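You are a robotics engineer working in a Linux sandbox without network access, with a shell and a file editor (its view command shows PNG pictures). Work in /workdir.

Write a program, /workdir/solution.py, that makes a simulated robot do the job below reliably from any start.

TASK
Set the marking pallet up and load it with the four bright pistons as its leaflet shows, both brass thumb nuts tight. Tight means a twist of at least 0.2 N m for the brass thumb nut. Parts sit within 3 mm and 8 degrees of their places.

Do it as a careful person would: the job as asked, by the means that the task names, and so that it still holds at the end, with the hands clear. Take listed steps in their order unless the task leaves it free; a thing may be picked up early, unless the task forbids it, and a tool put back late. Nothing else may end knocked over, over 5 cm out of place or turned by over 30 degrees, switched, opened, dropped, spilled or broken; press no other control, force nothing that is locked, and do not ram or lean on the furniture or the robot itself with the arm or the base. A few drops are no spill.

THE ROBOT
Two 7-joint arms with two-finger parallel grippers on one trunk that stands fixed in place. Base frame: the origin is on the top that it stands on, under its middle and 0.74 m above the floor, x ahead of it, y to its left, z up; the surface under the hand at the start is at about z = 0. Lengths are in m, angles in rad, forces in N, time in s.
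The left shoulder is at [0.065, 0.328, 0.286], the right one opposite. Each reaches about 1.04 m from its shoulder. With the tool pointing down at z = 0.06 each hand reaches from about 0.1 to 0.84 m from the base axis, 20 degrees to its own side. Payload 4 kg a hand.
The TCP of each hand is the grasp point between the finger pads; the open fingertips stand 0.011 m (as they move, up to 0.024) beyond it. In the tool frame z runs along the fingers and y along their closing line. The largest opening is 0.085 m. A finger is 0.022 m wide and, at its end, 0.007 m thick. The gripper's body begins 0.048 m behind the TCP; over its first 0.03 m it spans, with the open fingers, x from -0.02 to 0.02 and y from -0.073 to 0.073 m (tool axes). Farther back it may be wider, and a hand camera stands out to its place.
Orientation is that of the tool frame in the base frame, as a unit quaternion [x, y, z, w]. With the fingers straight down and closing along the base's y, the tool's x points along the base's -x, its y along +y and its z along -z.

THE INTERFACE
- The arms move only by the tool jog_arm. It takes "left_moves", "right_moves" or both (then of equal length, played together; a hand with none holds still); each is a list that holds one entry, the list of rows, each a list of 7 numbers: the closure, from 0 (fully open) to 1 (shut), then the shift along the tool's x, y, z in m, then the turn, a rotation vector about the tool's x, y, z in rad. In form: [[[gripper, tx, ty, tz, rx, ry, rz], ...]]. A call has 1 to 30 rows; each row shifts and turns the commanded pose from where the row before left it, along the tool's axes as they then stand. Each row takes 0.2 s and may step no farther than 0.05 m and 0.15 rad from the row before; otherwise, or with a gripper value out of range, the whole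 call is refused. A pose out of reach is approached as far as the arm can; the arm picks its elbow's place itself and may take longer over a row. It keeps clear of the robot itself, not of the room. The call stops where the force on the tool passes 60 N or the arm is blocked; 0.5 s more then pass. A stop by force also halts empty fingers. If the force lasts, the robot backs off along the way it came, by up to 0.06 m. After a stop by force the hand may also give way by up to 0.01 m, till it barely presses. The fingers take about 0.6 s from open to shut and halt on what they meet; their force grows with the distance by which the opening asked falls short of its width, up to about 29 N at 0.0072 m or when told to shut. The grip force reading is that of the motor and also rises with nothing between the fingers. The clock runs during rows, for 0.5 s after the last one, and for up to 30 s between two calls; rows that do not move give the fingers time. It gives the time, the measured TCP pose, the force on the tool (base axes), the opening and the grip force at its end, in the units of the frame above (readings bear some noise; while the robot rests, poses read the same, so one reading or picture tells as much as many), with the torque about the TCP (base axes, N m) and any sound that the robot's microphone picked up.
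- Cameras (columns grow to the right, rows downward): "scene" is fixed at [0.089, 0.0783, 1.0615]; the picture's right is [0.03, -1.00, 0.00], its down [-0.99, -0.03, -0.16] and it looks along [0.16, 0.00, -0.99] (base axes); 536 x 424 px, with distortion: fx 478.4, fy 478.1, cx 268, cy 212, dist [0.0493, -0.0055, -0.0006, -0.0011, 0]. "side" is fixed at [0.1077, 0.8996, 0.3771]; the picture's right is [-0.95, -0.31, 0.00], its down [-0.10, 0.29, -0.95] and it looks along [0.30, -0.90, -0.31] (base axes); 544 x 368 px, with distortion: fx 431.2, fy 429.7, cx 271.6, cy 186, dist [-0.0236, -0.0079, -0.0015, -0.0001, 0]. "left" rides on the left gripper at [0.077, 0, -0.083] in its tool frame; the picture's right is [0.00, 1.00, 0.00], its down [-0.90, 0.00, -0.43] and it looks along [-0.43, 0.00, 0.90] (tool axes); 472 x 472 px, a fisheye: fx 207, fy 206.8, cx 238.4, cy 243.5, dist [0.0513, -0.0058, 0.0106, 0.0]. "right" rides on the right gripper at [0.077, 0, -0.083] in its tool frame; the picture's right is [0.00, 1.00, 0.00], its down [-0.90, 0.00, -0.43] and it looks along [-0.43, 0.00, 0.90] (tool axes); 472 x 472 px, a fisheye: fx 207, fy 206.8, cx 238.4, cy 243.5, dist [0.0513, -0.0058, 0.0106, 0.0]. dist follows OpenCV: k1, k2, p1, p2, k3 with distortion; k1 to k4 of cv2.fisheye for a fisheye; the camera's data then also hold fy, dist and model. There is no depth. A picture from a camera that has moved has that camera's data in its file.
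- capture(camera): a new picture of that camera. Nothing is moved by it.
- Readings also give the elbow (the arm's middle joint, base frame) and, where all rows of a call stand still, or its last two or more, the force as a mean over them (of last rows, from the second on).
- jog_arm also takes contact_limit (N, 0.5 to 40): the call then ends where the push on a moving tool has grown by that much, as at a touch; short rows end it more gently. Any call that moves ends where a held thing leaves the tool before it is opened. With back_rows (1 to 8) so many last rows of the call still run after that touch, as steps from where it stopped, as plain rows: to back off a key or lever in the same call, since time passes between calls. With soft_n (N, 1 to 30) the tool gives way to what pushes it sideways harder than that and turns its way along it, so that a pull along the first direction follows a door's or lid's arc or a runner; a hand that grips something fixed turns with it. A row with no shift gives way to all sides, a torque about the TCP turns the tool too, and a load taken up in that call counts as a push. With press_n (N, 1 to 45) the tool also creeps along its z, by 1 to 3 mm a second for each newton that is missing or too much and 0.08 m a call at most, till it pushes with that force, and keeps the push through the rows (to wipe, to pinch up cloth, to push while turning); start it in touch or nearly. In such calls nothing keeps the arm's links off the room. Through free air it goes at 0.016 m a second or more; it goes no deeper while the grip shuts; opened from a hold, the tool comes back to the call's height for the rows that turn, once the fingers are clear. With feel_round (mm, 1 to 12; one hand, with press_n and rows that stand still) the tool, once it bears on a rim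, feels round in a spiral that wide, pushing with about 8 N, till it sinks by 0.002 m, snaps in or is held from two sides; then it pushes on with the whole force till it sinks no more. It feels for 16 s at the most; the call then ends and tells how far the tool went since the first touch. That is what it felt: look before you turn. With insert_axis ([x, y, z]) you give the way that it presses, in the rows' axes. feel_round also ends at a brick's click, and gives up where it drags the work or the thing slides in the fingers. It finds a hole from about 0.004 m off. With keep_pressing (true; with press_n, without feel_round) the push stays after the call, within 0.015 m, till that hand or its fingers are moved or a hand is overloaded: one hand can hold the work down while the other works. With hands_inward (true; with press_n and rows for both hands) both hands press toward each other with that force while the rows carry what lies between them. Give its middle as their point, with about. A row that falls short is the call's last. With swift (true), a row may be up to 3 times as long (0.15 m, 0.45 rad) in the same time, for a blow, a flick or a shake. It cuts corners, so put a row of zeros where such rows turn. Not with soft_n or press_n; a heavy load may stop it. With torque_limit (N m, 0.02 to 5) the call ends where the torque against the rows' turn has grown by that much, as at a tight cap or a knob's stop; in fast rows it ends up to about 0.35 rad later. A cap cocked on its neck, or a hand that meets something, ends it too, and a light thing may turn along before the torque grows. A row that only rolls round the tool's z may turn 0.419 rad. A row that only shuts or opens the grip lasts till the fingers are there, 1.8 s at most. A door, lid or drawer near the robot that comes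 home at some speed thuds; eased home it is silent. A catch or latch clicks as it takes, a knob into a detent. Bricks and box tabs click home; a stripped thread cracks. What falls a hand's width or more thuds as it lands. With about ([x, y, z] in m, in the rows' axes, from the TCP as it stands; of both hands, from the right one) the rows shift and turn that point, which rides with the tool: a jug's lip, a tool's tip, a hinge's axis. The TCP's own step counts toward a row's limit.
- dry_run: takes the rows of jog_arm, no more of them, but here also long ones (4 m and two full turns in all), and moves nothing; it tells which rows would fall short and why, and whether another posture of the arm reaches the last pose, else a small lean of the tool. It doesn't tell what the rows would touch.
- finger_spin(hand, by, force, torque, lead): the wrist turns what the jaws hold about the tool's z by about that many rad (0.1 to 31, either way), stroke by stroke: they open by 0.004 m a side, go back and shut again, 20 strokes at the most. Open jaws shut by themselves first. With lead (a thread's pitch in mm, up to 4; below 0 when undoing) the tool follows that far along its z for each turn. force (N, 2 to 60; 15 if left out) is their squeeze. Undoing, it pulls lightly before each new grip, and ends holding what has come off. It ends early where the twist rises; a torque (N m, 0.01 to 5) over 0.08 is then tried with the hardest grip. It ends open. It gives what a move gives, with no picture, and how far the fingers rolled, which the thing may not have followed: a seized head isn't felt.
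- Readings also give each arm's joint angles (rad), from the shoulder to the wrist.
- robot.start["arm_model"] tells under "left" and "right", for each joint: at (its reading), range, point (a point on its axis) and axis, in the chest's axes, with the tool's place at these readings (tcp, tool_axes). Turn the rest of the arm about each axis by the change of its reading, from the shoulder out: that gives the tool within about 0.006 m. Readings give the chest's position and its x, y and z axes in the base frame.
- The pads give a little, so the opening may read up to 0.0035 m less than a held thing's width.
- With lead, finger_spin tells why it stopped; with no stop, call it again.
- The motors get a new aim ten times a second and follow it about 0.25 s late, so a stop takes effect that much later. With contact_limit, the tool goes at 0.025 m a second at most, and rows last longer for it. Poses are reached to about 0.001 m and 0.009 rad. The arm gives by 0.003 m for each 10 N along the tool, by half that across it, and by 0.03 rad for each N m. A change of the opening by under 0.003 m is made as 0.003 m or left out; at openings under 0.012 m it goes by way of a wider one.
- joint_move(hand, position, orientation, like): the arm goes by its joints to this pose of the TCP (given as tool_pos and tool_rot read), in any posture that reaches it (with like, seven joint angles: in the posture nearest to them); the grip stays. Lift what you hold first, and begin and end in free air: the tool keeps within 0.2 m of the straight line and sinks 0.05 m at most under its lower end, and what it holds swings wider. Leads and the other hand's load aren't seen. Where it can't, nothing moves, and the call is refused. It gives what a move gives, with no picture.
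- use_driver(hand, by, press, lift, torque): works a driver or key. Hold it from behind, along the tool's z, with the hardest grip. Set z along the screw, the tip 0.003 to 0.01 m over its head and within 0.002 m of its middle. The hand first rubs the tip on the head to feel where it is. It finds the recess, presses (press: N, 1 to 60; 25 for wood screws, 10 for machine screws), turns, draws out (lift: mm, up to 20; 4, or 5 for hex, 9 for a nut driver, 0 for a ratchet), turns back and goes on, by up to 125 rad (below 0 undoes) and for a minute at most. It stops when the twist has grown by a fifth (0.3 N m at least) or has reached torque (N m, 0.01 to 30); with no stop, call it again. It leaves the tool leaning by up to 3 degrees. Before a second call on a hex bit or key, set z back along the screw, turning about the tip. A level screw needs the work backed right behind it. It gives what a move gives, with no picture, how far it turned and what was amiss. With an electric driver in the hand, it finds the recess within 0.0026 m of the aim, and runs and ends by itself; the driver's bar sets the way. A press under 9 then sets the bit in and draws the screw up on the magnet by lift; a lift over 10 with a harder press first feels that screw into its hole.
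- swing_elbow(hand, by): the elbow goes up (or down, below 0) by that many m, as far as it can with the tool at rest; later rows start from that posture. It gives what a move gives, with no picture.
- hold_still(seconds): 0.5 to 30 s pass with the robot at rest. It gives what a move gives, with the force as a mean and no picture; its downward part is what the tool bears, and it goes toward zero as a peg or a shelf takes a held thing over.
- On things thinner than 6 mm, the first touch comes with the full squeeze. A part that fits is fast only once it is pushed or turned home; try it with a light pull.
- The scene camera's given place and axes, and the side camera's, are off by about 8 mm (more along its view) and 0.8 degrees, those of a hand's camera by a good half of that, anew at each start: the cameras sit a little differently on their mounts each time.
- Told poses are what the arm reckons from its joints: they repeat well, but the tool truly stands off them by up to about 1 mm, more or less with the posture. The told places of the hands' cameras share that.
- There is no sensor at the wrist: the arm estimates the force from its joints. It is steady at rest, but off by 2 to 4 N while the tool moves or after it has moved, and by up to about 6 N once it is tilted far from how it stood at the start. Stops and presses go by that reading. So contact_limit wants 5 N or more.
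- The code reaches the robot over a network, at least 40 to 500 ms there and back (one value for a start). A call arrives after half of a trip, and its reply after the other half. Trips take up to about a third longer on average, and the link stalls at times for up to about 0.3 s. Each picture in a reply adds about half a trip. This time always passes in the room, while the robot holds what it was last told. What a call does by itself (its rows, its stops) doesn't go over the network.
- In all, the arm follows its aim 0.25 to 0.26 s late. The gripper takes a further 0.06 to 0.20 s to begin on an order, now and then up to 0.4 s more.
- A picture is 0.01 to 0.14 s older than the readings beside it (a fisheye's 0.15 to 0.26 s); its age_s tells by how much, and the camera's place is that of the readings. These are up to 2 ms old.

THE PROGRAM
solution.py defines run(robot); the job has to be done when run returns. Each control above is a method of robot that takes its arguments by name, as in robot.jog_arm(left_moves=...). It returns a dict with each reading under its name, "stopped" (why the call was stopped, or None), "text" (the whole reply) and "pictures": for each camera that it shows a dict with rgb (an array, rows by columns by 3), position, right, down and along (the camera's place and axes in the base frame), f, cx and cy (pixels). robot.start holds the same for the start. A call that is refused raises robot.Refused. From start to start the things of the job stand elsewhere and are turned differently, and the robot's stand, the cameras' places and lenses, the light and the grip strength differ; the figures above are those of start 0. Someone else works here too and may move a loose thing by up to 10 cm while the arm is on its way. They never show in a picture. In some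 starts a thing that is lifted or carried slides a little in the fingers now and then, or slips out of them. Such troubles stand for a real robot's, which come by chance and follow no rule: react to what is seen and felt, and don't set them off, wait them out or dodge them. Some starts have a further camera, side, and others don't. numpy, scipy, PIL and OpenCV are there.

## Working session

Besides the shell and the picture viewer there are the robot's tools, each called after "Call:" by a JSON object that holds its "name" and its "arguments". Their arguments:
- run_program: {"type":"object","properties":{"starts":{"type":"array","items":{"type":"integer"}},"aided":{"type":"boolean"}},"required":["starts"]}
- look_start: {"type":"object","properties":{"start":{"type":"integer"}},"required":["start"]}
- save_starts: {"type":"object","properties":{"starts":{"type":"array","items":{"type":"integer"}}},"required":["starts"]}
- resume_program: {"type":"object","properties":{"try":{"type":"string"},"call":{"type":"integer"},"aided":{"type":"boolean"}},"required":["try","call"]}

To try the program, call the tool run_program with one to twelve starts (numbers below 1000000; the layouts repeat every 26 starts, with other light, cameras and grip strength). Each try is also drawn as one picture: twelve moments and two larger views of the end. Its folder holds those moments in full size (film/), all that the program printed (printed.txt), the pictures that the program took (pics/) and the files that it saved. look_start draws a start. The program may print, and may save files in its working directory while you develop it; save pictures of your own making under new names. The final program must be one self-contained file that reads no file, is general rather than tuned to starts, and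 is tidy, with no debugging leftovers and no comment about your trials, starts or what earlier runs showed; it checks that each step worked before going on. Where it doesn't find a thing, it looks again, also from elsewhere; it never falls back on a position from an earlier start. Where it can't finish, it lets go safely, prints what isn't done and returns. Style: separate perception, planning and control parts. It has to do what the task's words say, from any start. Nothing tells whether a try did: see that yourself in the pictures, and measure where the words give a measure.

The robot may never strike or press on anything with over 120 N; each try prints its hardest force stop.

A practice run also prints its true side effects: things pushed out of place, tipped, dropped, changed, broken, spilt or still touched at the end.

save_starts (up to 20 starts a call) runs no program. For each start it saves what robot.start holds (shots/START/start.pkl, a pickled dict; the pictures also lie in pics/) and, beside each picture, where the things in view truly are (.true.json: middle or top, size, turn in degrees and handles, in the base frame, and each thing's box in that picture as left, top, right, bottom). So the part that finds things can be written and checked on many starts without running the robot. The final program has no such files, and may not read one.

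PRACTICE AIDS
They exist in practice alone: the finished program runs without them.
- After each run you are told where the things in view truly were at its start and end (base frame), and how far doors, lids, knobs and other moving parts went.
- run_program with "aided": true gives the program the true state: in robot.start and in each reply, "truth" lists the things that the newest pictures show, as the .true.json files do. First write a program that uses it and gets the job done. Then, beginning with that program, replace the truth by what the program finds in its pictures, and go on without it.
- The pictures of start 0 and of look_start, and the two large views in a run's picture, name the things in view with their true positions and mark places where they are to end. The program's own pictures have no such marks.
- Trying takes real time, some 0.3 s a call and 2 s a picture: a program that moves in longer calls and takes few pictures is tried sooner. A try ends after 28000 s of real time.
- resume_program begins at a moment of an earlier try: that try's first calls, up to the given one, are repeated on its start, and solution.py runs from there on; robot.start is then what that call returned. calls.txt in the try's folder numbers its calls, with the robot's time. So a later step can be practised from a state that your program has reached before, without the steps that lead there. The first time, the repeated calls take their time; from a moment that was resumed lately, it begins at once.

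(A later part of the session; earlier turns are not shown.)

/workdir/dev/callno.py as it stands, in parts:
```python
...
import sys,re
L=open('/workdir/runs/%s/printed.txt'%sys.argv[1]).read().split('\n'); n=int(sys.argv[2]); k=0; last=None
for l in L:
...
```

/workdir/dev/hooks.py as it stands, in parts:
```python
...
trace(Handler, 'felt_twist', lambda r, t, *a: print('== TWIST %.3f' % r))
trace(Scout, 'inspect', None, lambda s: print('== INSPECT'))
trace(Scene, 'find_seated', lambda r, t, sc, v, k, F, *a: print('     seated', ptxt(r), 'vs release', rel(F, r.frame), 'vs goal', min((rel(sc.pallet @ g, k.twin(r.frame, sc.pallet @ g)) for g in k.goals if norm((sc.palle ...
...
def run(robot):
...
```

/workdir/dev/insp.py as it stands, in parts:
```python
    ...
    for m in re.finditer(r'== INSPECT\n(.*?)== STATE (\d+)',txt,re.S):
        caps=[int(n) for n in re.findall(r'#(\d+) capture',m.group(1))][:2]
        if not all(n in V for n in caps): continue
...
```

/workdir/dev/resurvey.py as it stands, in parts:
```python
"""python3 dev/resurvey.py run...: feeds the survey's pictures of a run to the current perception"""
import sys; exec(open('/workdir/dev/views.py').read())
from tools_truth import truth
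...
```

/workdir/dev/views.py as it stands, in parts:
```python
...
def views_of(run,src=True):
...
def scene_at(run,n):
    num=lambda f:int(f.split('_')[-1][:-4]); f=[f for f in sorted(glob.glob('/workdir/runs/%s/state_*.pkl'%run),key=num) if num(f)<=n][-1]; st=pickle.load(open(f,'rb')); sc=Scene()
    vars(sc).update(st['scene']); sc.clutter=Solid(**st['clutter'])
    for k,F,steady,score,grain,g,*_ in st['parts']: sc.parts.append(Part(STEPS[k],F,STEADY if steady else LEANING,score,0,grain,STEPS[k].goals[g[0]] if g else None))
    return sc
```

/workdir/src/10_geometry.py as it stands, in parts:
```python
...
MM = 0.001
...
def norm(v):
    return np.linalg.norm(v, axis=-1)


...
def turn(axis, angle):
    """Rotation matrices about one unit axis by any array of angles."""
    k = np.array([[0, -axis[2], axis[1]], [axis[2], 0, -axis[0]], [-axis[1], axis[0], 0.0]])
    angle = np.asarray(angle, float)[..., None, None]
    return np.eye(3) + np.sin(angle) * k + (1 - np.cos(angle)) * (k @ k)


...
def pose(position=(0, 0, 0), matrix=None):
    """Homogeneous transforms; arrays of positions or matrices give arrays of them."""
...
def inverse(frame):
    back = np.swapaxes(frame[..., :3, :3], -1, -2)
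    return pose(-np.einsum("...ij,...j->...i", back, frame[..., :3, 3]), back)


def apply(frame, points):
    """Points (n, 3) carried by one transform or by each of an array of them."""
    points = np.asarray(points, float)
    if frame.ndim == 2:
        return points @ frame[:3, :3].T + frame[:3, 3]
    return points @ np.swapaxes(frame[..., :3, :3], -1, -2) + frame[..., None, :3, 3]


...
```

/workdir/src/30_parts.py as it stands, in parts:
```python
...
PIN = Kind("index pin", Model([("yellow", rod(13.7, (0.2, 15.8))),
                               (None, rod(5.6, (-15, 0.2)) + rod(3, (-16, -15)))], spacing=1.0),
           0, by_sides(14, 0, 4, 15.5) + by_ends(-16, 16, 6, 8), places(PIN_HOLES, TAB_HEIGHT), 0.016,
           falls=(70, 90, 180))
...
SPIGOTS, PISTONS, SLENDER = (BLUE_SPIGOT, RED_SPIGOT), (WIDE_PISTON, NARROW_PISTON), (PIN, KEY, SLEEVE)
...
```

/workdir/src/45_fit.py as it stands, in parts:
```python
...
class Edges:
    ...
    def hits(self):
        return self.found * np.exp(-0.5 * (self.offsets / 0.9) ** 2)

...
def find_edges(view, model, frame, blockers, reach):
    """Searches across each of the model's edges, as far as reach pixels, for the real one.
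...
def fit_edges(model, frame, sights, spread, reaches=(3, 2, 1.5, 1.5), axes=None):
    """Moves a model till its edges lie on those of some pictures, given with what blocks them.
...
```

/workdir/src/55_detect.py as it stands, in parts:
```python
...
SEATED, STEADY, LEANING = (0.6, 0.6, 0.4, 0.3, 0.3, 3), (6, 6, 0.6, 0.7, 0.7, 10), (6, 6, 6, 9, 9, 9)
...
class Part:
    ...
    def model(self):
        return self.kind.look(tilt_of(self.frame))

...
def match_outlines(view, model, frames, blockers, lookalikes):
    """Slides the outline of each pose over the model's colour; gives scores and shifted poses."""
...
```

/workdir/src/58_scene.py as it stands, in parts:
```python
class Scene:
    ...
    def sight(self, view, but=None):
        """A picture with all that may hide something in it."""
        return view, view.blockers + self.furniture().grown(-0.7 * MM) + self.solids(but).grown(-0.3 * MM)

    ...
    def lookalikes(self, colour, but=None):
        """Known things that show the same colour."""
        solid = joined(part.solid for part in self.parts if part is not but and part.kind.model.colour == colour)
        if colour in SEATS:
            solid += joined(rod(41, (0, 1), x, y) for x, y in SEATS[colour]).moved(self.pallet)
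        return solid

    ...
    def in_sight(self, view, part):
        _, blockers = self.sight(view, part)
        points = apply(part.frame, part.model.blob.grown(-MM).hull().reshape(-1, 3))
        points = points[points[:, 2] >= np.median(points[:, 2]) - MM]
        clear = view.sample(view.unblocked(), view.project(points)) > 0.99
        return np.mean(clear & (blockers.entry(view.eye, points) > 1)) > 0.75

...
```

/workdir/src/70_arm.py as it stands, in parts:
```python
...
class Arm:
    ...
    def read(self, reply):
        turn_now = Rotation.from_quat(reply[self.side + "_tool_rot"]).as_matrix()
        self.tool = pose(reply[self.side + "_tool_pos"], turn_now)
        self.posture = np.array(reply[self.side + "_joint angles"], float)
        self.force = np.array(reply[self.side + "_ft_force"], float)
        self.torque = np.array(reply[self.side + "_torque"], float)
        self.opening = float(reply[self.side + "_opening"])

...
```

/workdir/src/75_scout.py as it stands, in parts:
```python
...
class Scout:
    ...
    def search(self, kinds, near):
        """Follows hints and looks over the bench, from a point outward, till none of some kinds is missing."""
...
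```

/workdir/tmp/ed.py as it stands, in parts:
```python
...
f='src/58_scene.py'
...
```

View /workdir/tmp/p.png

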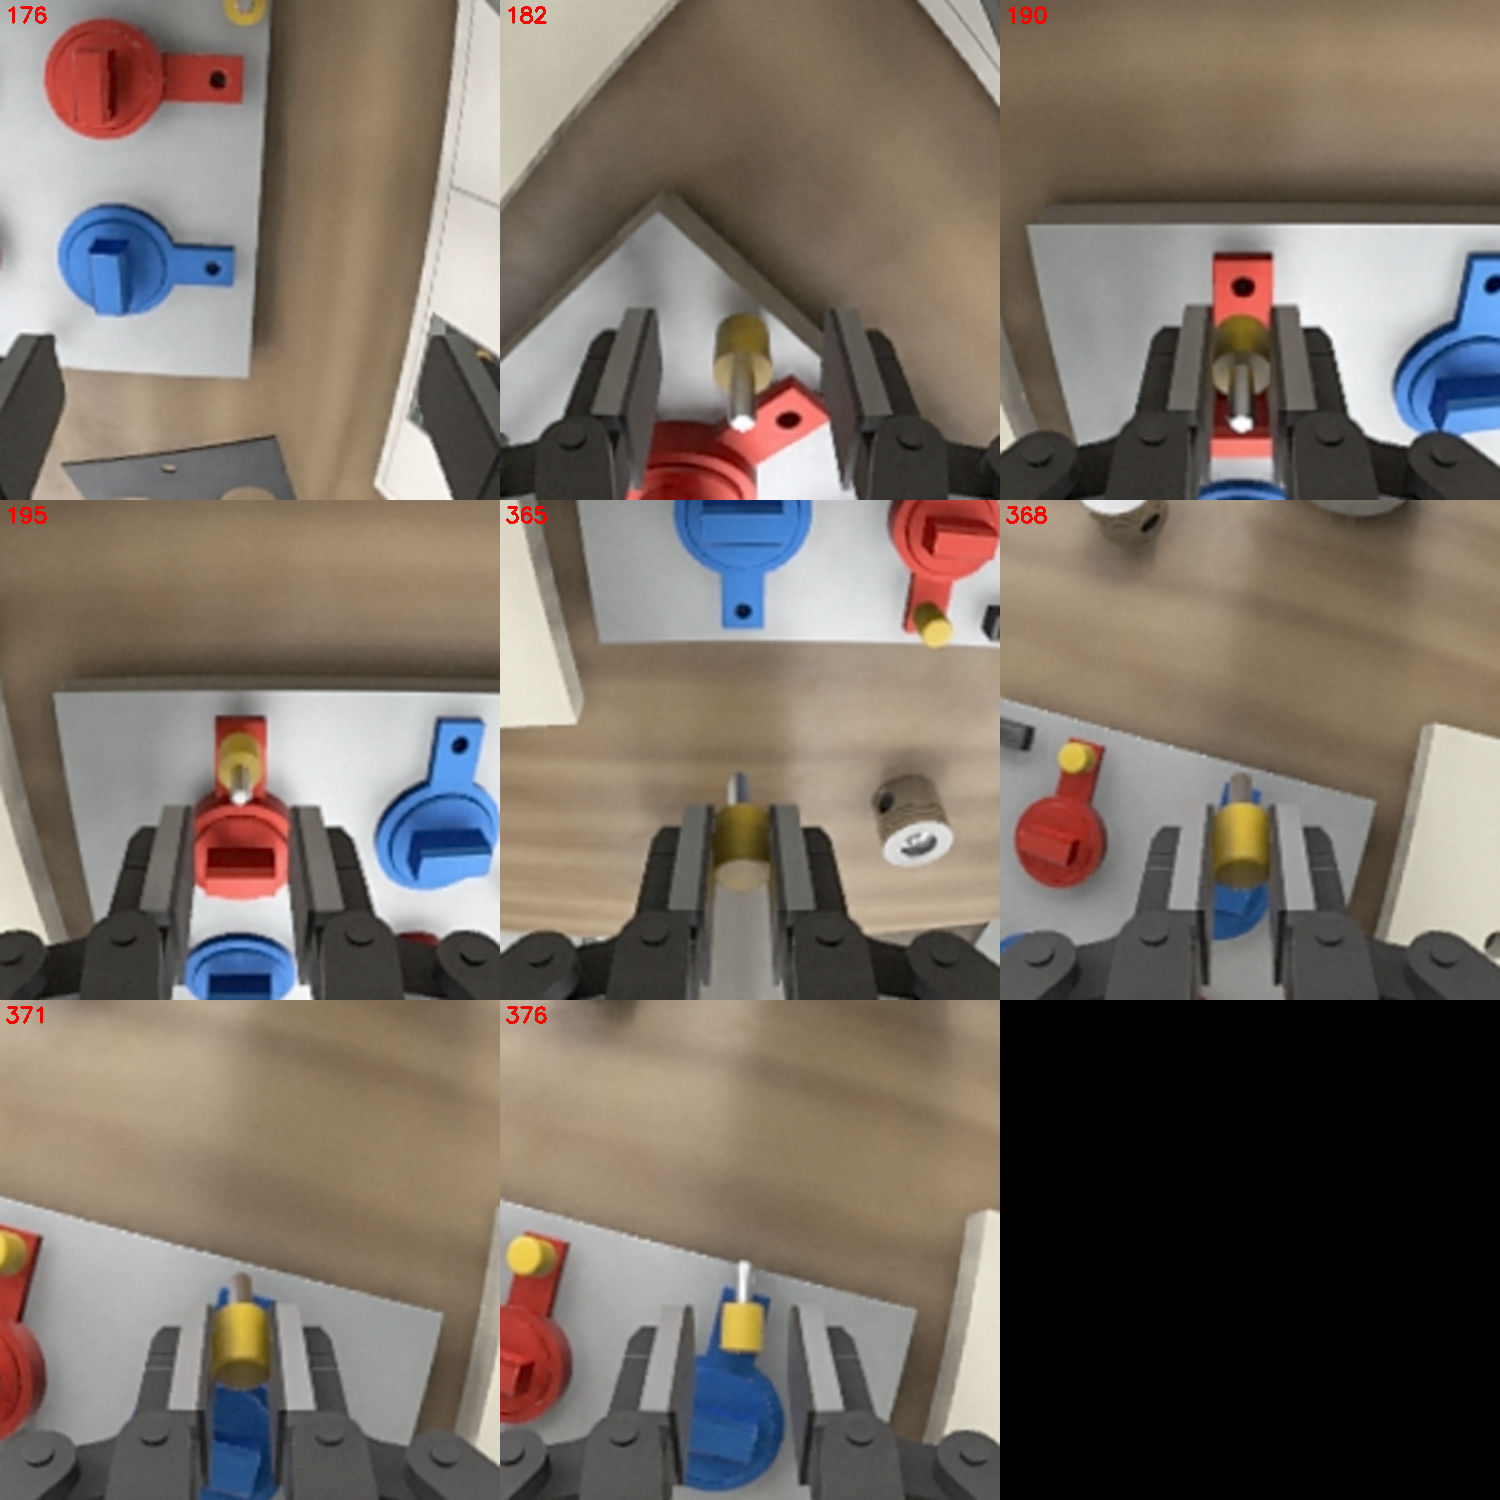

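```bash
cd /workdir; cat src/55_detect.py; cat dev/views.py; sed -n '/def crop(/,$p' dev/lib.py
```

```text
# ======================================================================================
# Perception: the loose parts
# ======================================================================================

SEATED, STEADY, LEANING = (0.6, 0.6, 0.4, 0.3, 0.3, 3), (6, 6, 0.6, 0.7, 0.7, 10), (6, 6, 6, 9, 9, 9)
LIKELY, FAIR, SURE, CERTAIN = 0.5, 0.56, 0.65, 0.8
FAINT = 0.2    # allowed for a piston, which hardly stands out against the pallet
STAMP, SLACK, FALLEN = 30, 7, 0.7


@dataclass(eq=False)
class Part:
    """A part as last seen.

    since is the first picture that can show it lying like this, grain the size of a pixel on it,
    edges how many of them were in sight, and bore how plainly a piston's pin bore was seen.
    """

    kind: Kind
    frame: np.ndarray
    spread: tuple
    score: float = 0.0
    since: int = 0
    grain: float = 1.0
    goal: np.ndarray = None
    edges: float = 0.0
    bore: float = 0.0

    @property
    def model(self):
        return self.kind.look(tilt_of(self.frame))

    @property
    def middle(self):
        return apply(self.frame, self.model.middle)

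    @property
    def fallen(self):
        return tilt_of(self.frame) > FALLEN

    @property
    def trusted(self):
        """A fallen part has so many ways to match that it counts only when seen from near."""
        return (self.goal is not None or self.score > SURE and self.grain < 1.2 * MM
                or self.score > CERTAIN and not self.fallen)

    @property
    def solid(self):
        return self.kind.model.solid.moved(self.frame)


def resting_turns(kind, tilts):
    """The ways in which a kind can lie at the given tilts, as far as its outline tells them apart."""
    yaws = np.radians(np.arange(0, 360, 15))
    rolls = [0.0] if kind.is_round else np.radians(np.arange(0, 360 / kind.symmetry, 45))
    turns = []
    for tilt in tilts:
        if tilt % 180:
            turns += [turn(Z, yaws) @ turn(X, math.radians(tilt)) @ turn(Z, roll) for roll in rolls]
        else:
            own = yaws[:1] if kind.is_round else yaws[:len(yaws) // kind.symmetry]
            turns.append(turn(Z, own) @ turn(X, math.radians(tilt)))
    return np.concatenate(turns)


def resting_poses(model, turns, view, ray, level):
    """Poses in which a model, turned in the given ways, rests on a level with its coloured middle on a ray."""
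    heights = level - (turns[:, 2] @ model.hull.T).min(axis=1)
    in_hole = (turns[:, 2, 2] > 0.999) & (heights > level + MM) & (level > 0)
    turns = np.concatenate([turns, turns[in_hole]])
    heights = np.concatenate([heights, np.full(in_hole.sum(), level)])
    middles = turns @ model.middle
    points = view.eye + ray * ((heights + middles[:, 2] - view.eye[2]) / ray[2])[:, None]
    return pose(points - middles, turns)


def match_outlines(view, model, frames, blockers, lookalikes):
    """Slides the outline of each pose over the model's colour; gives scores and shifted poses."""
    middles = apply(frames, [model.middle])[:, 0]
    along, reach = unit(middles[0] - view.eye), np.median(norm(middles - view.eye))
    across = swing(-Z, along)[:, :2].T
    cell = model.blob_radius / (STAMP / 2 - 3.5)
    steps = (np.arange(STAMP + 2 * SLACK) - (STAMP - 1) / 2 - SLACK) * cell
    cells = view.eye + reach * along + steps[:, None, None] * across[1] + steps[:, None] * across[0]
    known = view.sees(cells) & (blockers.entry(view.eye, cells) > 1)
    known &= np.isinf(lookalikes.entry(view.eye, cells))
    member = view.sample(view.layer(model.colour), view.project(cells)) * known
    rays = apply(frames, model.blob.hull().reshape(-1, 3)) - view.eye
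    corners = (rays @ across.T) * (reach / cell / (rays @ along))[..., None] + (STAMP - 1) / 2
    stamps = np.zeros((len(frames), 2, STAMP, STAMP), np.uint8)
    for (inside, band), pieces in zip(stamps, np.round(corners * 16).astype(np.int32).reshape(len(frames), -1, 32, 2)):
        for points in pieces:
            middle = points.mean(axis=0)
            points = points - 7 * unit(points - middle)
            cv2.fillConvexPoly(inside, cv2.convexHull(points.astype(np.int32)), 1, cv2.LINE_8, 4)
        band[:] = cv2.dilate(inside, np.ones((5, 5), np.uint8)) - inside
    stamps = stamps.reshape(-1, STAMP * STAMP).astype(np.float32)
    windows = np.lib.stride_tricks.sliding_window_view(np.float32([member, known]), (STAMP, STAMP), (1, 2))
    coloured, seen = np.moveaxis((stamps @ windows.reshape(-1, STAMP * STAMP).T).reshape(len(stamps), 2, -1), 1, 0)
    share = coloured / np.maximum(seen, 0.75 * stamps.sum(axis=1)[:, None] + 1)
    scores = share[0::2] - share[1::2]
    rows, columns = np.divmod(scores.argmax(axis=1), 2 * SLACK + 1)
    rays = along * reach + cell * np.stack([columns - SLACK, rows - SLACK], axis=-1) @ across
    found = view.eye + rays * ((middles[:, 2] - view.eye[2]) / rays[:, 2])[:, None]
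    return scores.max(axis=1), shifted(frames, found - middles)


def best_outlines(kind, scores, frames, count):
    """The best matching poses that differ from each other."""
    chosen = []
    for i in np.argsort(-scores)[:60]:
        if len(chosen) == count or scores[i] < max(0.35, scores.max() - 0.2):
            break
        turns = [kind.mismatch(frames[i], other, kind.is_round)[1] for _, other in chosen]
        heights = [abs(frames[i, 2, 3] - other[2, 3]) for _, other in chosen]
        if all(angle > 0.35 or height > 8 * MM for angle, height in zip(turns, heights)):
            chosen.append((scores[i], frames[i]))
    return chosen


def side_darkness(kind, frame, sights):
    """How dark the side of a standing piston is; where it is hardly in sight, that is left in doubt."""
    ring, values = circle(kind.width / 2, 0 * Z, Z, 3 * MM)[0], [np.full(6, 0.57)]
    middles = apply(frame, np.outer([0.2, 0.35, 0.5, 0.65], kind.model.middle))
    for view, blockers in sights:
        facing = ring[np.sum(unit(view.eye - frame[:3, 3] - ring) * unit(ring), axis=1) > 0.25]
        points = (middles[:, None] + facing).reshape(-1, 3)
        points = points[view.sees(points) & (blockers.entry(view.eye, points) > 1)]
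        values.append(view.sample(view.layer("dark"), view.project(points)))
    return np.concatenate(values).mean()


def piston_score(kind, frame, sights, score):
    """The score of a piston's edges, weighed by what tells its ends apart; only another job's pistons are dark."""
    model = kind.look(tilt_of(frame))
    if model is kind.looks[0]:
        depth = max(groove_depth(kind, frame, *sight) for sight in sights)
        too_far = ramp(sights[0][0].pixel_size(frame[:3, 3]) / MM, 1.15, 1.4)
        return score * max(0.9 * too_far, ramp(depth, 0.01, 0.03)) + 0.35 * ramp(depth, 0.01, 0.06)
    other, flipped = kind.look(np.pi - tilt_of(frame)), frame @ pose(kind.model.middle, turn(X, np.pi))
    lead = max((rim_support(model, frame, *sight) - rim_support(other, flipped, *sight) for sight in sights), key=abs)
    if model is kind.model:
        return score * ramp(lead, -0.05, 0.3)
    return score * ramp(lead, -0.1, 0.1) * ramp(side_darkness(kind, frame, sights), 0.7, 0.45)


def rim_support(model, frame, view, blockers):
    """How plainly the upper end of a standing piston shows the rim of its bowl, or of its hollow skirt."""
    edges = find_edges(view, model, frame, blockers, 1.5)
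    on_rim = norm(edges.points - apply(frame, model.middle)) < 0.95 * model.blob_radius
    on_rim &= np.abs(apply(inverse(frame), edges.points)[:, 2] - model.middle[2]) < MM
    return edges.hits()[on_rim].sum() / (on_rim.sum() + 3)


def groove_depth(kind, frame, view, blockers):
    """How much darker than their neighbourhood a lying piston's ring grooves are; that tells its ends apart."""
    height = kind.model.middle[2]
    ring = circle(kind.width / 2, 0 * Z, Z, 2 * MM)[0]
    ring = ring[unit(view.eye - apply(frame, ring)) @ frame[:3, :3] * unit(ring) @ np.ones(3) > 0.4]
    heights = np.linspace(-1.5, 1.5, 7)[:, None, None] * MM + (GROOVES[:, None] + [-0.052, 0, 0.052]) * height
    points = apply(frame, ring + heights[..., None, None] * Z)
    clear = (view.sees(points) & (blockers.entry(view.eye, points) > 1)).all(axis=2)
    below, on, above = np.moveaxis(view.sample(view.layer("shade"), view.project(points)), 2, 0)
    depth = np.clip(on - np.maximum(below, above), -0.2, 0.2)
    return np.max(np.sum(depth * clear, axis=(1, 2)) / (np.sum(clear, axis=(1, 2)) + 5))


def bore_angle(kind, frame, sights):
    """The turn about a piston's axis that lays its pin bore on the darkest spot of its side."""
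    mark = kind.model.marks[-1]
    centre = mark.points.mean(axis=0)
    rim = (mark.points - centre)[np.abs(mark.points - centre)[:, 2] < 4 * MM]
    inside, beside = centre + np.vstack([0.6 * rim, 0.25 * rim]), centre + rim * [1.45, 1, 1]
    angles = np.radians(np.arange(0, 360, 2.0))
    turned_frames = frame @ pose(matrix=turn(Z, angles))
    evidence = np.zeros(len(angles))
    for view, blockers in sights:
        points = [apply(turned_frames, p) for p in (inside, beside)]
        dark, light = (view.sample(view.layer("shade"), view.project(p)).mean(axis=1) for p in points)
        middles = points[0].mean(axis=1)
        facing = np.sum(unit(view.eye - middles) * turned_frames[:, :3, 1], axis=1)
        clear = (view.sees(points[1]) & (blockers.entry(view.eye, points[1]) > 1)).all(axis=1)
        size = np.clip(facing * 5 * MM / view.pixel_size(middles) - 0.5, 0, 3)
        evidence += clear * size * (np.minimum(dark - light, 1.2) - 0.25)
    evidence = ndimage.gaussian_filter1d(evidence.reshape(2, -1).sum(axis=0), 1.5, mode="wrap")
    return wrap(angles[np.argmax(evidence)], np.pi), evidence.max()


def label_contrast(frame, view):
    """How much lighter the key's visible face is at its top, where the lettering is, than at its foot."""
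    side = math.copysign(3, (view.eye - frame[:3, 3]) @ frame[:3, 1])
    halves = [np.stack(np.meshgrid(np.arange(-8, 9), side, np.arange(low, low + 13)), axis=-1) for low in (4, 23)]
    foot, top = (view.sample(view.layer("shade"), view.project(apply(frame, h * MM))).mean() for h in halves)
    return foot - top
"""views_of(run) -> {call: View} with the calibrated mounts and robot blockers, without replaying"""
exec(open('/workdir/dev/replay.py').read())
import re
def views_of(run,src=True):
    d='/workdir/runs/'+run; log=load_log(d)
    if 'View' not in globals(): load_code(d,src)
    sts=sorted(glob.glob(d+'/state_*.pkl'),key=lambda f:int(f.split('_')[-1][:-4])); st=pickle.load(open(sts[-1],'rb'))
    off=int(re.search(r'#(\d+)',open(d+'/printed.txt').read()).group(1))-1
    class R: start={**st['start'],**log[0][2]}
    rig=Rig(R); out={}
    for n,(name,kw,r) in enumerate(log):
        if isinstance(r,str) or n==0: continue
        if name!='capture':
            for a in rig.arms: a.read(r)
            continue
        (cam,p),=decode(r)['pictures'].items()
        if cam not in st['arms'] or st['arms'][cam]['mount'] is None: continue
        v=rig.view(p); v.frame=v.told@st['arms'][cam]['mount']; v.trust=1; a=[a for a in rig.arms if a.side==cam][0]; v.tool=a.tool; v.opening=a.opening; out[n+off]=v
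    return out
def scene_at(run,n):
    num=lambda f:int(f.split('_')[-1][:-4]); f=[f for f in sorted(glob.glob('/workdir/runs/%s/state_*.pkl'%run),key=num) if num(f)<=n][-1]; st=pickle.load(open(f,'rb')); sc=Scene()
    vars(sc).update(st['scene']); sc.clutter=Solid(**st['clutter'])
    for k,F,steady,score,grain,g,*_ in st['parts']: sc.parts.append(Part(STEPS[k],F,STEADY if steady else LEANING,score,0,grain,STEPS[k].goals[g[0]] if g else None))
    return sc
def crop(v,c,half,n=450,gamma=1):
    uv=v.project(c); h=half/v.pixel_size(c); s=n/(2*h)
    M=np.array([[s,0,n/2-s*uv[0]],[0,s,n/2-s*uv[1]]])
    im=cv2.warpAffine(v.bytes.astype(np.float32) if hasattr(v,"bytes") else v.rgb,M,(n,n),flags=cv2.INTER_CUBIC)
    return (255*np.clip(im/255,0,1)**gamma).astype(np.uint8)[...,::-1].copy(),M
def overlay(v,model,F,blockers,half=None,n=450,gamma=.7,c=None):
    im,M=crop(v,apply(F,model.middle) if c is None else c,half or model.radius*1.15,n,gamma)
    e=find_edges(v,model,F,blockers,1.5)
    for p,h,t in zip(v.project(e.points)@M[:,:2].T+M[:,2],e.hits(),e.weights>.5):
        cv2.circle(im,(int(p[0]*8),int(p[1]*8)),12 if t else 8,((0,255,0) if t else (255,255,0)) if h>.5 else (255,0,255),-1,cv2.LINE_AA,3)
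    return im
def grid(ims,cols):
    ims=list(ims)
    while len(ims)%cols: ims.append(np.zeros_like(ims[0]))
    return np.vstack([np.hstack(ims[i:i+cols]) for i in range(0,len(ims),cols)])
def show(F): return '(%.1f %.1f %.1f) yaw %.1f tilt %.1f'%(*(F[:3,3]*1000),np.degrees(yaw_of(F)),np.degrees(tilt_of(F)))
def dims(make,x0,obs,free=None,rounds=4,spread=(3,3,3,3,3,10),prior=2.0):
    """obs: list of [frame, sights, spread?]; refine the sizes x and all frames"""
    x=np.array(x0,float); free=list(range(len(x))) if free is None else free
    for it in range(rounds):
        m=make(x); rows=[];res=[];W=[]; sp=[np.full(len(free),prior)]
        for k,o in enumerate(obs):
            s=o[2] if len(o)>2 else spread
            o[0]=fit_edges(m,o[0],o[1],s,(2,1.5) if it else (4,3,2,1.5)).frame
            sp.append(np.r_[np.array(s[:3])*MM,np.radians(s[3:])]+1e-7)
            for v,b in o[1]:
                e=find_edges(v,m,o[0],b,2 if it<2 else 1.5)
                if not len(e.points): continue
                J=np.zeros((len(e.points),len(free)+6*len(obs))); J[:,len(free)+6*k:len(free)+6*k+6]=e.jacobian(pose(apply(o[0],m.middle)))
                from scipy.spatial import cKDTree
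                eye=apply(inverse(o[0]),v.eye)
                allp=lambda m:np.vstack([m.creases[0],m.solid.flanks(eye,m.spacing)[0]]+[k.points for k in m.marks])
                P0=allp(m); idx=cKDTree(P0).query(apply(inverse(o[0]),e.points))[1]
                for j,i in enumerate(free):
                    for h in (1e-4,-1e-4):
                        y=x.copy(); y[i]+=h; P1=allp(make(y))
                        if len(P1)==len(P0): J[:,j]=(((P1-P0)[idx]@o[0][:3,:3].T)*e.slopes).sum(1)/h; break
                rows.append(J);res.append(e.offsets);W.append(e.found)
        sp=np.concatenate(sp); J=np.vstack(rows); r=np.concatenate(res); W=np.concatenate(W)
        st=robust_step(J,r,W,sp,0*sp,.8 if it<2 else .5); x[free]+=st[:len(free)]
        for k,o in enumerate(obs):
            A=pose(apply(o[0],m.middle)); o[0]=A@twist(st[len(free)+6*k:len(free)+6*k+6])@inverse(A)@o[0]
    sd=np.sqrt(np.diag(np.linalg.inv((J.T*W/.25)@J+np.diag(sp**-2.))))[:len(free)]
    print('dims',np.round(x,2),'\n  sd',np.round(sd,2),'res',np.median(np.abs(r-J@st)[W>.5]).round(3)); return x
NAMES={'blue spigot':BLUE_SPIGOT,'red spigot':RED_SPIGOT,'index pin':PIN,'wide bright piston':WIDE_PISTON,'narrow bright piston':NARROW_PISTON,'spacer sleeve':SLEEVE,'mask plate':MASK}
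def bbox_centre(p):
    h=p.kind.model.hull; return apply(p.frame,(h.min(0)+h.max(0))/2)
def compare(parts,things):
    things=[t for t in things if t['name'] in NAMES]; used=set()
    for p in sorted(parts,key=lambda p:p.kind.name):
        c=bbox_centre(p); m=[(norm(c-t['centre']),i) for i,t in enumerate(things) if NAMES[t['name']] is p.kind]
        txt=''
        if m:
            d,i=min(m); t=things[i]
            if d<.03:
                used.add(i); dy=wrap(np.degrees(yaw_of(p.frame))-t['yaw'],360/p.kind.symmetry) if p.kind.symmetry else 0
                txt='err %s yaw %.1f tilt %.1f'%(((c-t['centre'])*1000).round(1),dy,np.degrees(tilt_of(p.frame))-t['tilt'])
            else: txt='FALSE'
        print('   %-14s %s sc %.2f gr %.2f %s %s'%(p.kind.name,show(p.frame),p.score,p.grain*1000,'S' if p.spread==STEADY else 'L',txt+(' BORE %.2f'%p.bore if p.kind in PISTONS else '')))
    for i,t in enumerate(things):
        if i not in used: print('   MISSED',t['name'],t['centre'],t['tilt'])
def unpk(x):
    t,d=x
    if t=='V':
        v=View.__new__(View); vars(v).update(d); v.rgb=v.rgb.astype(np.float32); v.layers={}; v.open=None; v.blockers=Solid(); v.valid=(np.hypot(*(np.indices((472,472))-v.centre[::-1,None,None]))<=239).astype(np.float32); return v
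    return Solid(**d) if t=='S' else d
def load_obs(f): return [[[unpk(x) for x in r] for r in L] for L in pickle.load(open(f,'rb'))]
```

```bash
cd /workdir; export OMP_NUM_THREADS=1 OPENBLAS_NUM_THREADS=1; cat > dev/seatedbench.py <<'EOF'
"""python3 dev/seatedbench.py out run...: scores of seated parts in the let-go and inspection pictures"""
import sys; exec(open('/workdir/dev/views.py').read())
def shaft_support(frame, view, blockers):
    edges = find_edges(view, PIN.model, frame, blockers, 1.5)
    on_shaft = apply(inverse(frame), edges.points)[:, 2] < -MM
    return edges.hits()[on_shaft].sum() / (on_shaft.sum() + 3)
out=open(sys.argv[1],'w')
for run_ in sys.argv[2:]:
    with contextlib.redirect_stdout(io.StringIO()):
        V=views_of(run_); L=open('/workdir/runs/%s/printed.txt'%run_).read().split('\n')
        states=sorted(int(f.split('_')[-1][:-4]) for f in glob.glob('/workdir/runs/%s/state_*.pkl'%run_))
        ins=[]; last=None; mode=0
        for l in L:
            if l.startswith('== INSPECT'): mode=2
            m=re.match(r'  #(\d+) capture',l)
            if m:
                last=int(m.group(1))
                if mode: ins.append((last,'insp',None)); mode-=1
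            if l.startswith('     seated'): ins.append((last,'let',np.array([float(x) for x in re.search(r'\((.*?)\)',l).group(1).split()])*1e-3))
        for n,what,at in ins:
            later=[s for s in states if s>=n]
            if n not in V or not later: continue
            sc=scene_at(run_,later[0]); v=V[n]
            for p in sc.parts:
                if p.goal is None or p.kind in PISTONS or at is not None and norm(p.frame[:3,3]-at)>.004: continue
                if what=='insp' and not sc.in_sight(v,p): continue
                s=sc.sight(v,p); fit=fit_edges(p.kind.model,p.frame,[s],SEATED,(4,3,2,1.5))
                o,F=match_outlines(v,p.kind.model,fit.frame[None],s[1],sc.lookalikes(p.kind.model.colour,p))
                sh=shaft_support(fit.frame@pose(2*PIN.model.middle,turn(X,np.pi)),*s) if p.kind is PIN else 0
                print(run_,n,what,p.kind.name.replace(' ','_'),'%.0f,%.0f'%tuple(p.frame[:2,3]*1e3),'%.2f %.2f %.1f %.2f'%(fit.support,o[0],norm((F[0]-fit.frame)[:3,3])*1e3,sh),file=out,flush=True)
EOF
python3 dev/seatedbench.py tmp/s1 034_start82 034_start75 034_start76 031_start68 031_start72 030_start62 030_start64 029_start52 & python3 dev/seatedbench.py tmp/s2 034_start99 031_start69 030_start63 030_start67 029_start53 029_start55 029_start59 029_start60; wait; cat > tmp/b.py <<'EOF'
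import numpy as np,collections
R=[l.split() for f in ('tmp/s1','tmp/s2') for l in open(f)]
bad=lambda r:r[0]=='034_start82' and r[3]=='index_pin' and int(r[4].split(',')[1])>290
for r in R:
    if bad(r): print('BAD',*r)
G=collections.defaultdict(list)
for r in R:
    if not bad(r): G[r[3],r[2]].append([float(x) for x in r[5:]])
for k,v in sorted(G.items()):
    v=np.array(v); print(k,len(v),*[np.percentile(v[:,i],[0,2,10,50,90,98,100]).round(2) for i in range(4 if k[0]=='index_pin' else 3)])
EOF
python3 tmp/b.py
```

```text
BAD 034_start82 170 insp index_pin 441,306 0.14 0.03 8.8 0.37
BAD 034_start82 173 insp index_pin 441,306 0.18 0.00 8.9 0.34
BAD 034_start82 195 let index_pin 441,306 0.83 0.60 1.0 0.71
BAD 034_start82 298 insp index_pin 441,306 0.85 0.75 1.6 0.77
BAD 034_start82 301 insp index_pin 441,306 0.87 0.63 1.0 0.71
BAD 034_start82 314 insp index_pin 441,306 0.88 0.73 1.6 0.64
BAD 034_start82 317 insp index_pin 441,306 0.89 0.66 1.4 0.73
BAD 034_start82 323 insp index_pin 441,306 0.86 0.78 3.2 0.70
BAD 034_start82 326 insp index_pin 441,306 0.86 0.62 1.4 0.72
BAD 034_start82 351 insp index_pin 441,305 0.86 0.73 1.6 0.70
BAD 034_start82 351 insp index_pin 280,313 0.18 0.00 9.1 0.32
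BAD 034_start82 354 insp index_pin 441,305 0.88 0.67 0.0 0.68
BAD 034_start82 354 insp index_pin 280,313 0.25 0.00 10.0 0.32
BAD 034_start82 376 let index_pin 280,313 0.64 0.62 3.6 0.37
BAD 034_start82 380 insp index_pin 441,305 0.86 0.79 1.6 0.80
BAD 034_start82 380 insp index_pin 280,313 0.63 0.55 3.2 0.14
BAD 034_start82 383 insp index_pin 441,305 0.86 0.62 1.4 0.77
BAD 034_start82 383 insp index_pin 280,313 0.54 0.66 1.0 0.60
BAD 034_start82 490 insp index_pin 441,306 0.84 0.79 1.6 0.76
BAD 034_start82 490 insp index_pin 280,313 0.66 0.56 2.2 0.13
BAD 034_start82 493 insp index_pin 441,306 0.89 0.67 1.0 0.68
BAD 034_start82 493 insp index_pin 280,313 0.49 0.53 2.9 0.47
BAD 034_start82 538 insp index_pin 441,306 0.83 0.73 1.6 0.68
BAD 034_start82 538 insp index_pin 280,313 0.65 0.55 2.2 0.11
BAD 034_start82 541 insp index_pin 441,306 0.74 0.46 1.0 0.72
BAD 034_start82 541 insp index_pin 280,313 0.59 0.52 1.3 0.54
BAD 034_start82 566 insp index_pin 441,306 0.87 0.75 1.6 0.71
BAD 034_start82 566 insp index_pin 280,313 0.68 0.55 2.2 0.08
BAD 034_start82 569 insp index_pin 441,306 0.75 0.49 2.2 0.73
BAD 034_start82 569 insp index_pin 280,313 0.62 0.52 1.3 0.53
BAD 034_start82 614 insp index_pin 441,306 0.84 0.77 1.6 0.76
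BAD 034_start82 614 insp index_pin 280,313 0.66 0.54 2.2 0.11
BAD 034_start82 617 insp index_pin 441,306 0.72 0.48 1.0 0.71
BAD 034_start82 617 insp index_pin 280,313 0.59 0.51 1.3 0.54
('blue_spigot', 'insp') 254 [0.66 0.7  0.73 0.79 0.85 0.87 0.88] [0.27 0.32 0.35 0.45 0.51 0.53 0.55] [ 0.   0.   0.   0.   5.4  6.7 13. ]
('blue_spigot', 'let') 32 [0.74 0.75 0.76 0.81 0.87 0.88 0.89] [0.36 0.37 0.39 0.45 0.49 0.5  0.5 ] [ 0.    0.    0.    5.    5.3   8.76 12.6 ]
('index_pin', 'insp') 795 [0.03 0.47 0.73 0.85 0.94 0.96 0.97] [0.   0.36 0.52 0.73 0.82 0.83 0.84] [ 0.    0.    0.    1.    1.6   3.85 11.4 ] [0.08 0.11 0.21 0.33 0.43 0.47 0.56]
('index_pin', 'let') 62 [0.5  0.63 0.71 0.89 0.95 0.96 0.97] [0.38 0.44 0.55 0.74 0.85 0.86 0.88] [0.   0.   0.   1.   2.97 5.76 8.1 ] [0.05 0.06 0.09 0.28 0.48 0.5  0.51]
('key', 'insp') 109 [0.72 0.72 0.77 0.84 0.89 0.92 0.93] [0.22 0.28 0.3  0.56 0.71 0.74 0.76] [ 0.    0.    0.    2.2   9.84 22.75 23.5 ]
('key', 'let') 16 [0.77 0.78 0.8  0.85 0.88 0.9  0.91] [0.6  0.62 0.67 0.76 0.81 0.83 0.84] [0.  0.  0.  0.  2.3 2.3 2.3]
('mask_plate', 'insp') 46 [0.8  0.81 0.82 0.84 0.86 0.89 0.89] [0.5  0.52 0.8  0.85 0.88 0.89 0.92] [0.   0.   0.   0.   0.   0.24 2.4 ]
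('mask_plate', 'let') 14 [0.84 0.84 0.85 0.87 0.88 0.88 0.88] [0.59 0.6  0.68 0.82 0.85 0.87 0.88] [0.  0.  0.  0.  0.  1.7 2.3]
('red_spigot', 'insp') 274 [0.7  0.74 0.76 0.81 0.87 0.88 0.89] [0.19 0.3  0.33 0.4  0.49 0.52 0.56] [ 0.   0.   0.   0.   0.   5.4 22.3]
('red_spigot', 'let') 32 [0.73 0.75 0.77 0.82 0.88 0.88 0.89] [0.36 0.4  0.47 0.52 0.56 0.58 0.59] [0.   0.   0.   0.   0.   6.85 8.4 ]
('spacer_sleeve', 'insp') 120 [0.   0.19 0.91 0.96 0.97 0.97 0.98] [0.08 0.24 0.42 0.7  0.84 0.85 0.86] [ 0.    0.    0.    0.    7.6  11.39 24.1 ]
('spacer_sleeve', 'let') 30 [0.85 0.86 0.89 0.92 0.94 0.94 0.95] [0.32 0.33 0.37 0.57 0.76 0.8  0.81] [ 0.    0.    0.    2.55 11.24 20.61 21.6 ]
('thumb_nut', 'insp') 16 [0.8  0.8  0.81 0.84 0.86 0.86 0.86] [0.   0.   0.   0.18 0.36 0.37 0.37] [ 3.9   3.9   3.9   9.05 12.3  12.3  12.3 ]
('thumb_nut', 'let') 15 [0.73 0.74 0.76 0.8  0.84 0.84 0.84] [0.   0.   0.   0.12 0.24 0.26 0.27] [ 2.5   2.56  2.74  4.4  12.36 12.83 13.  ]
```

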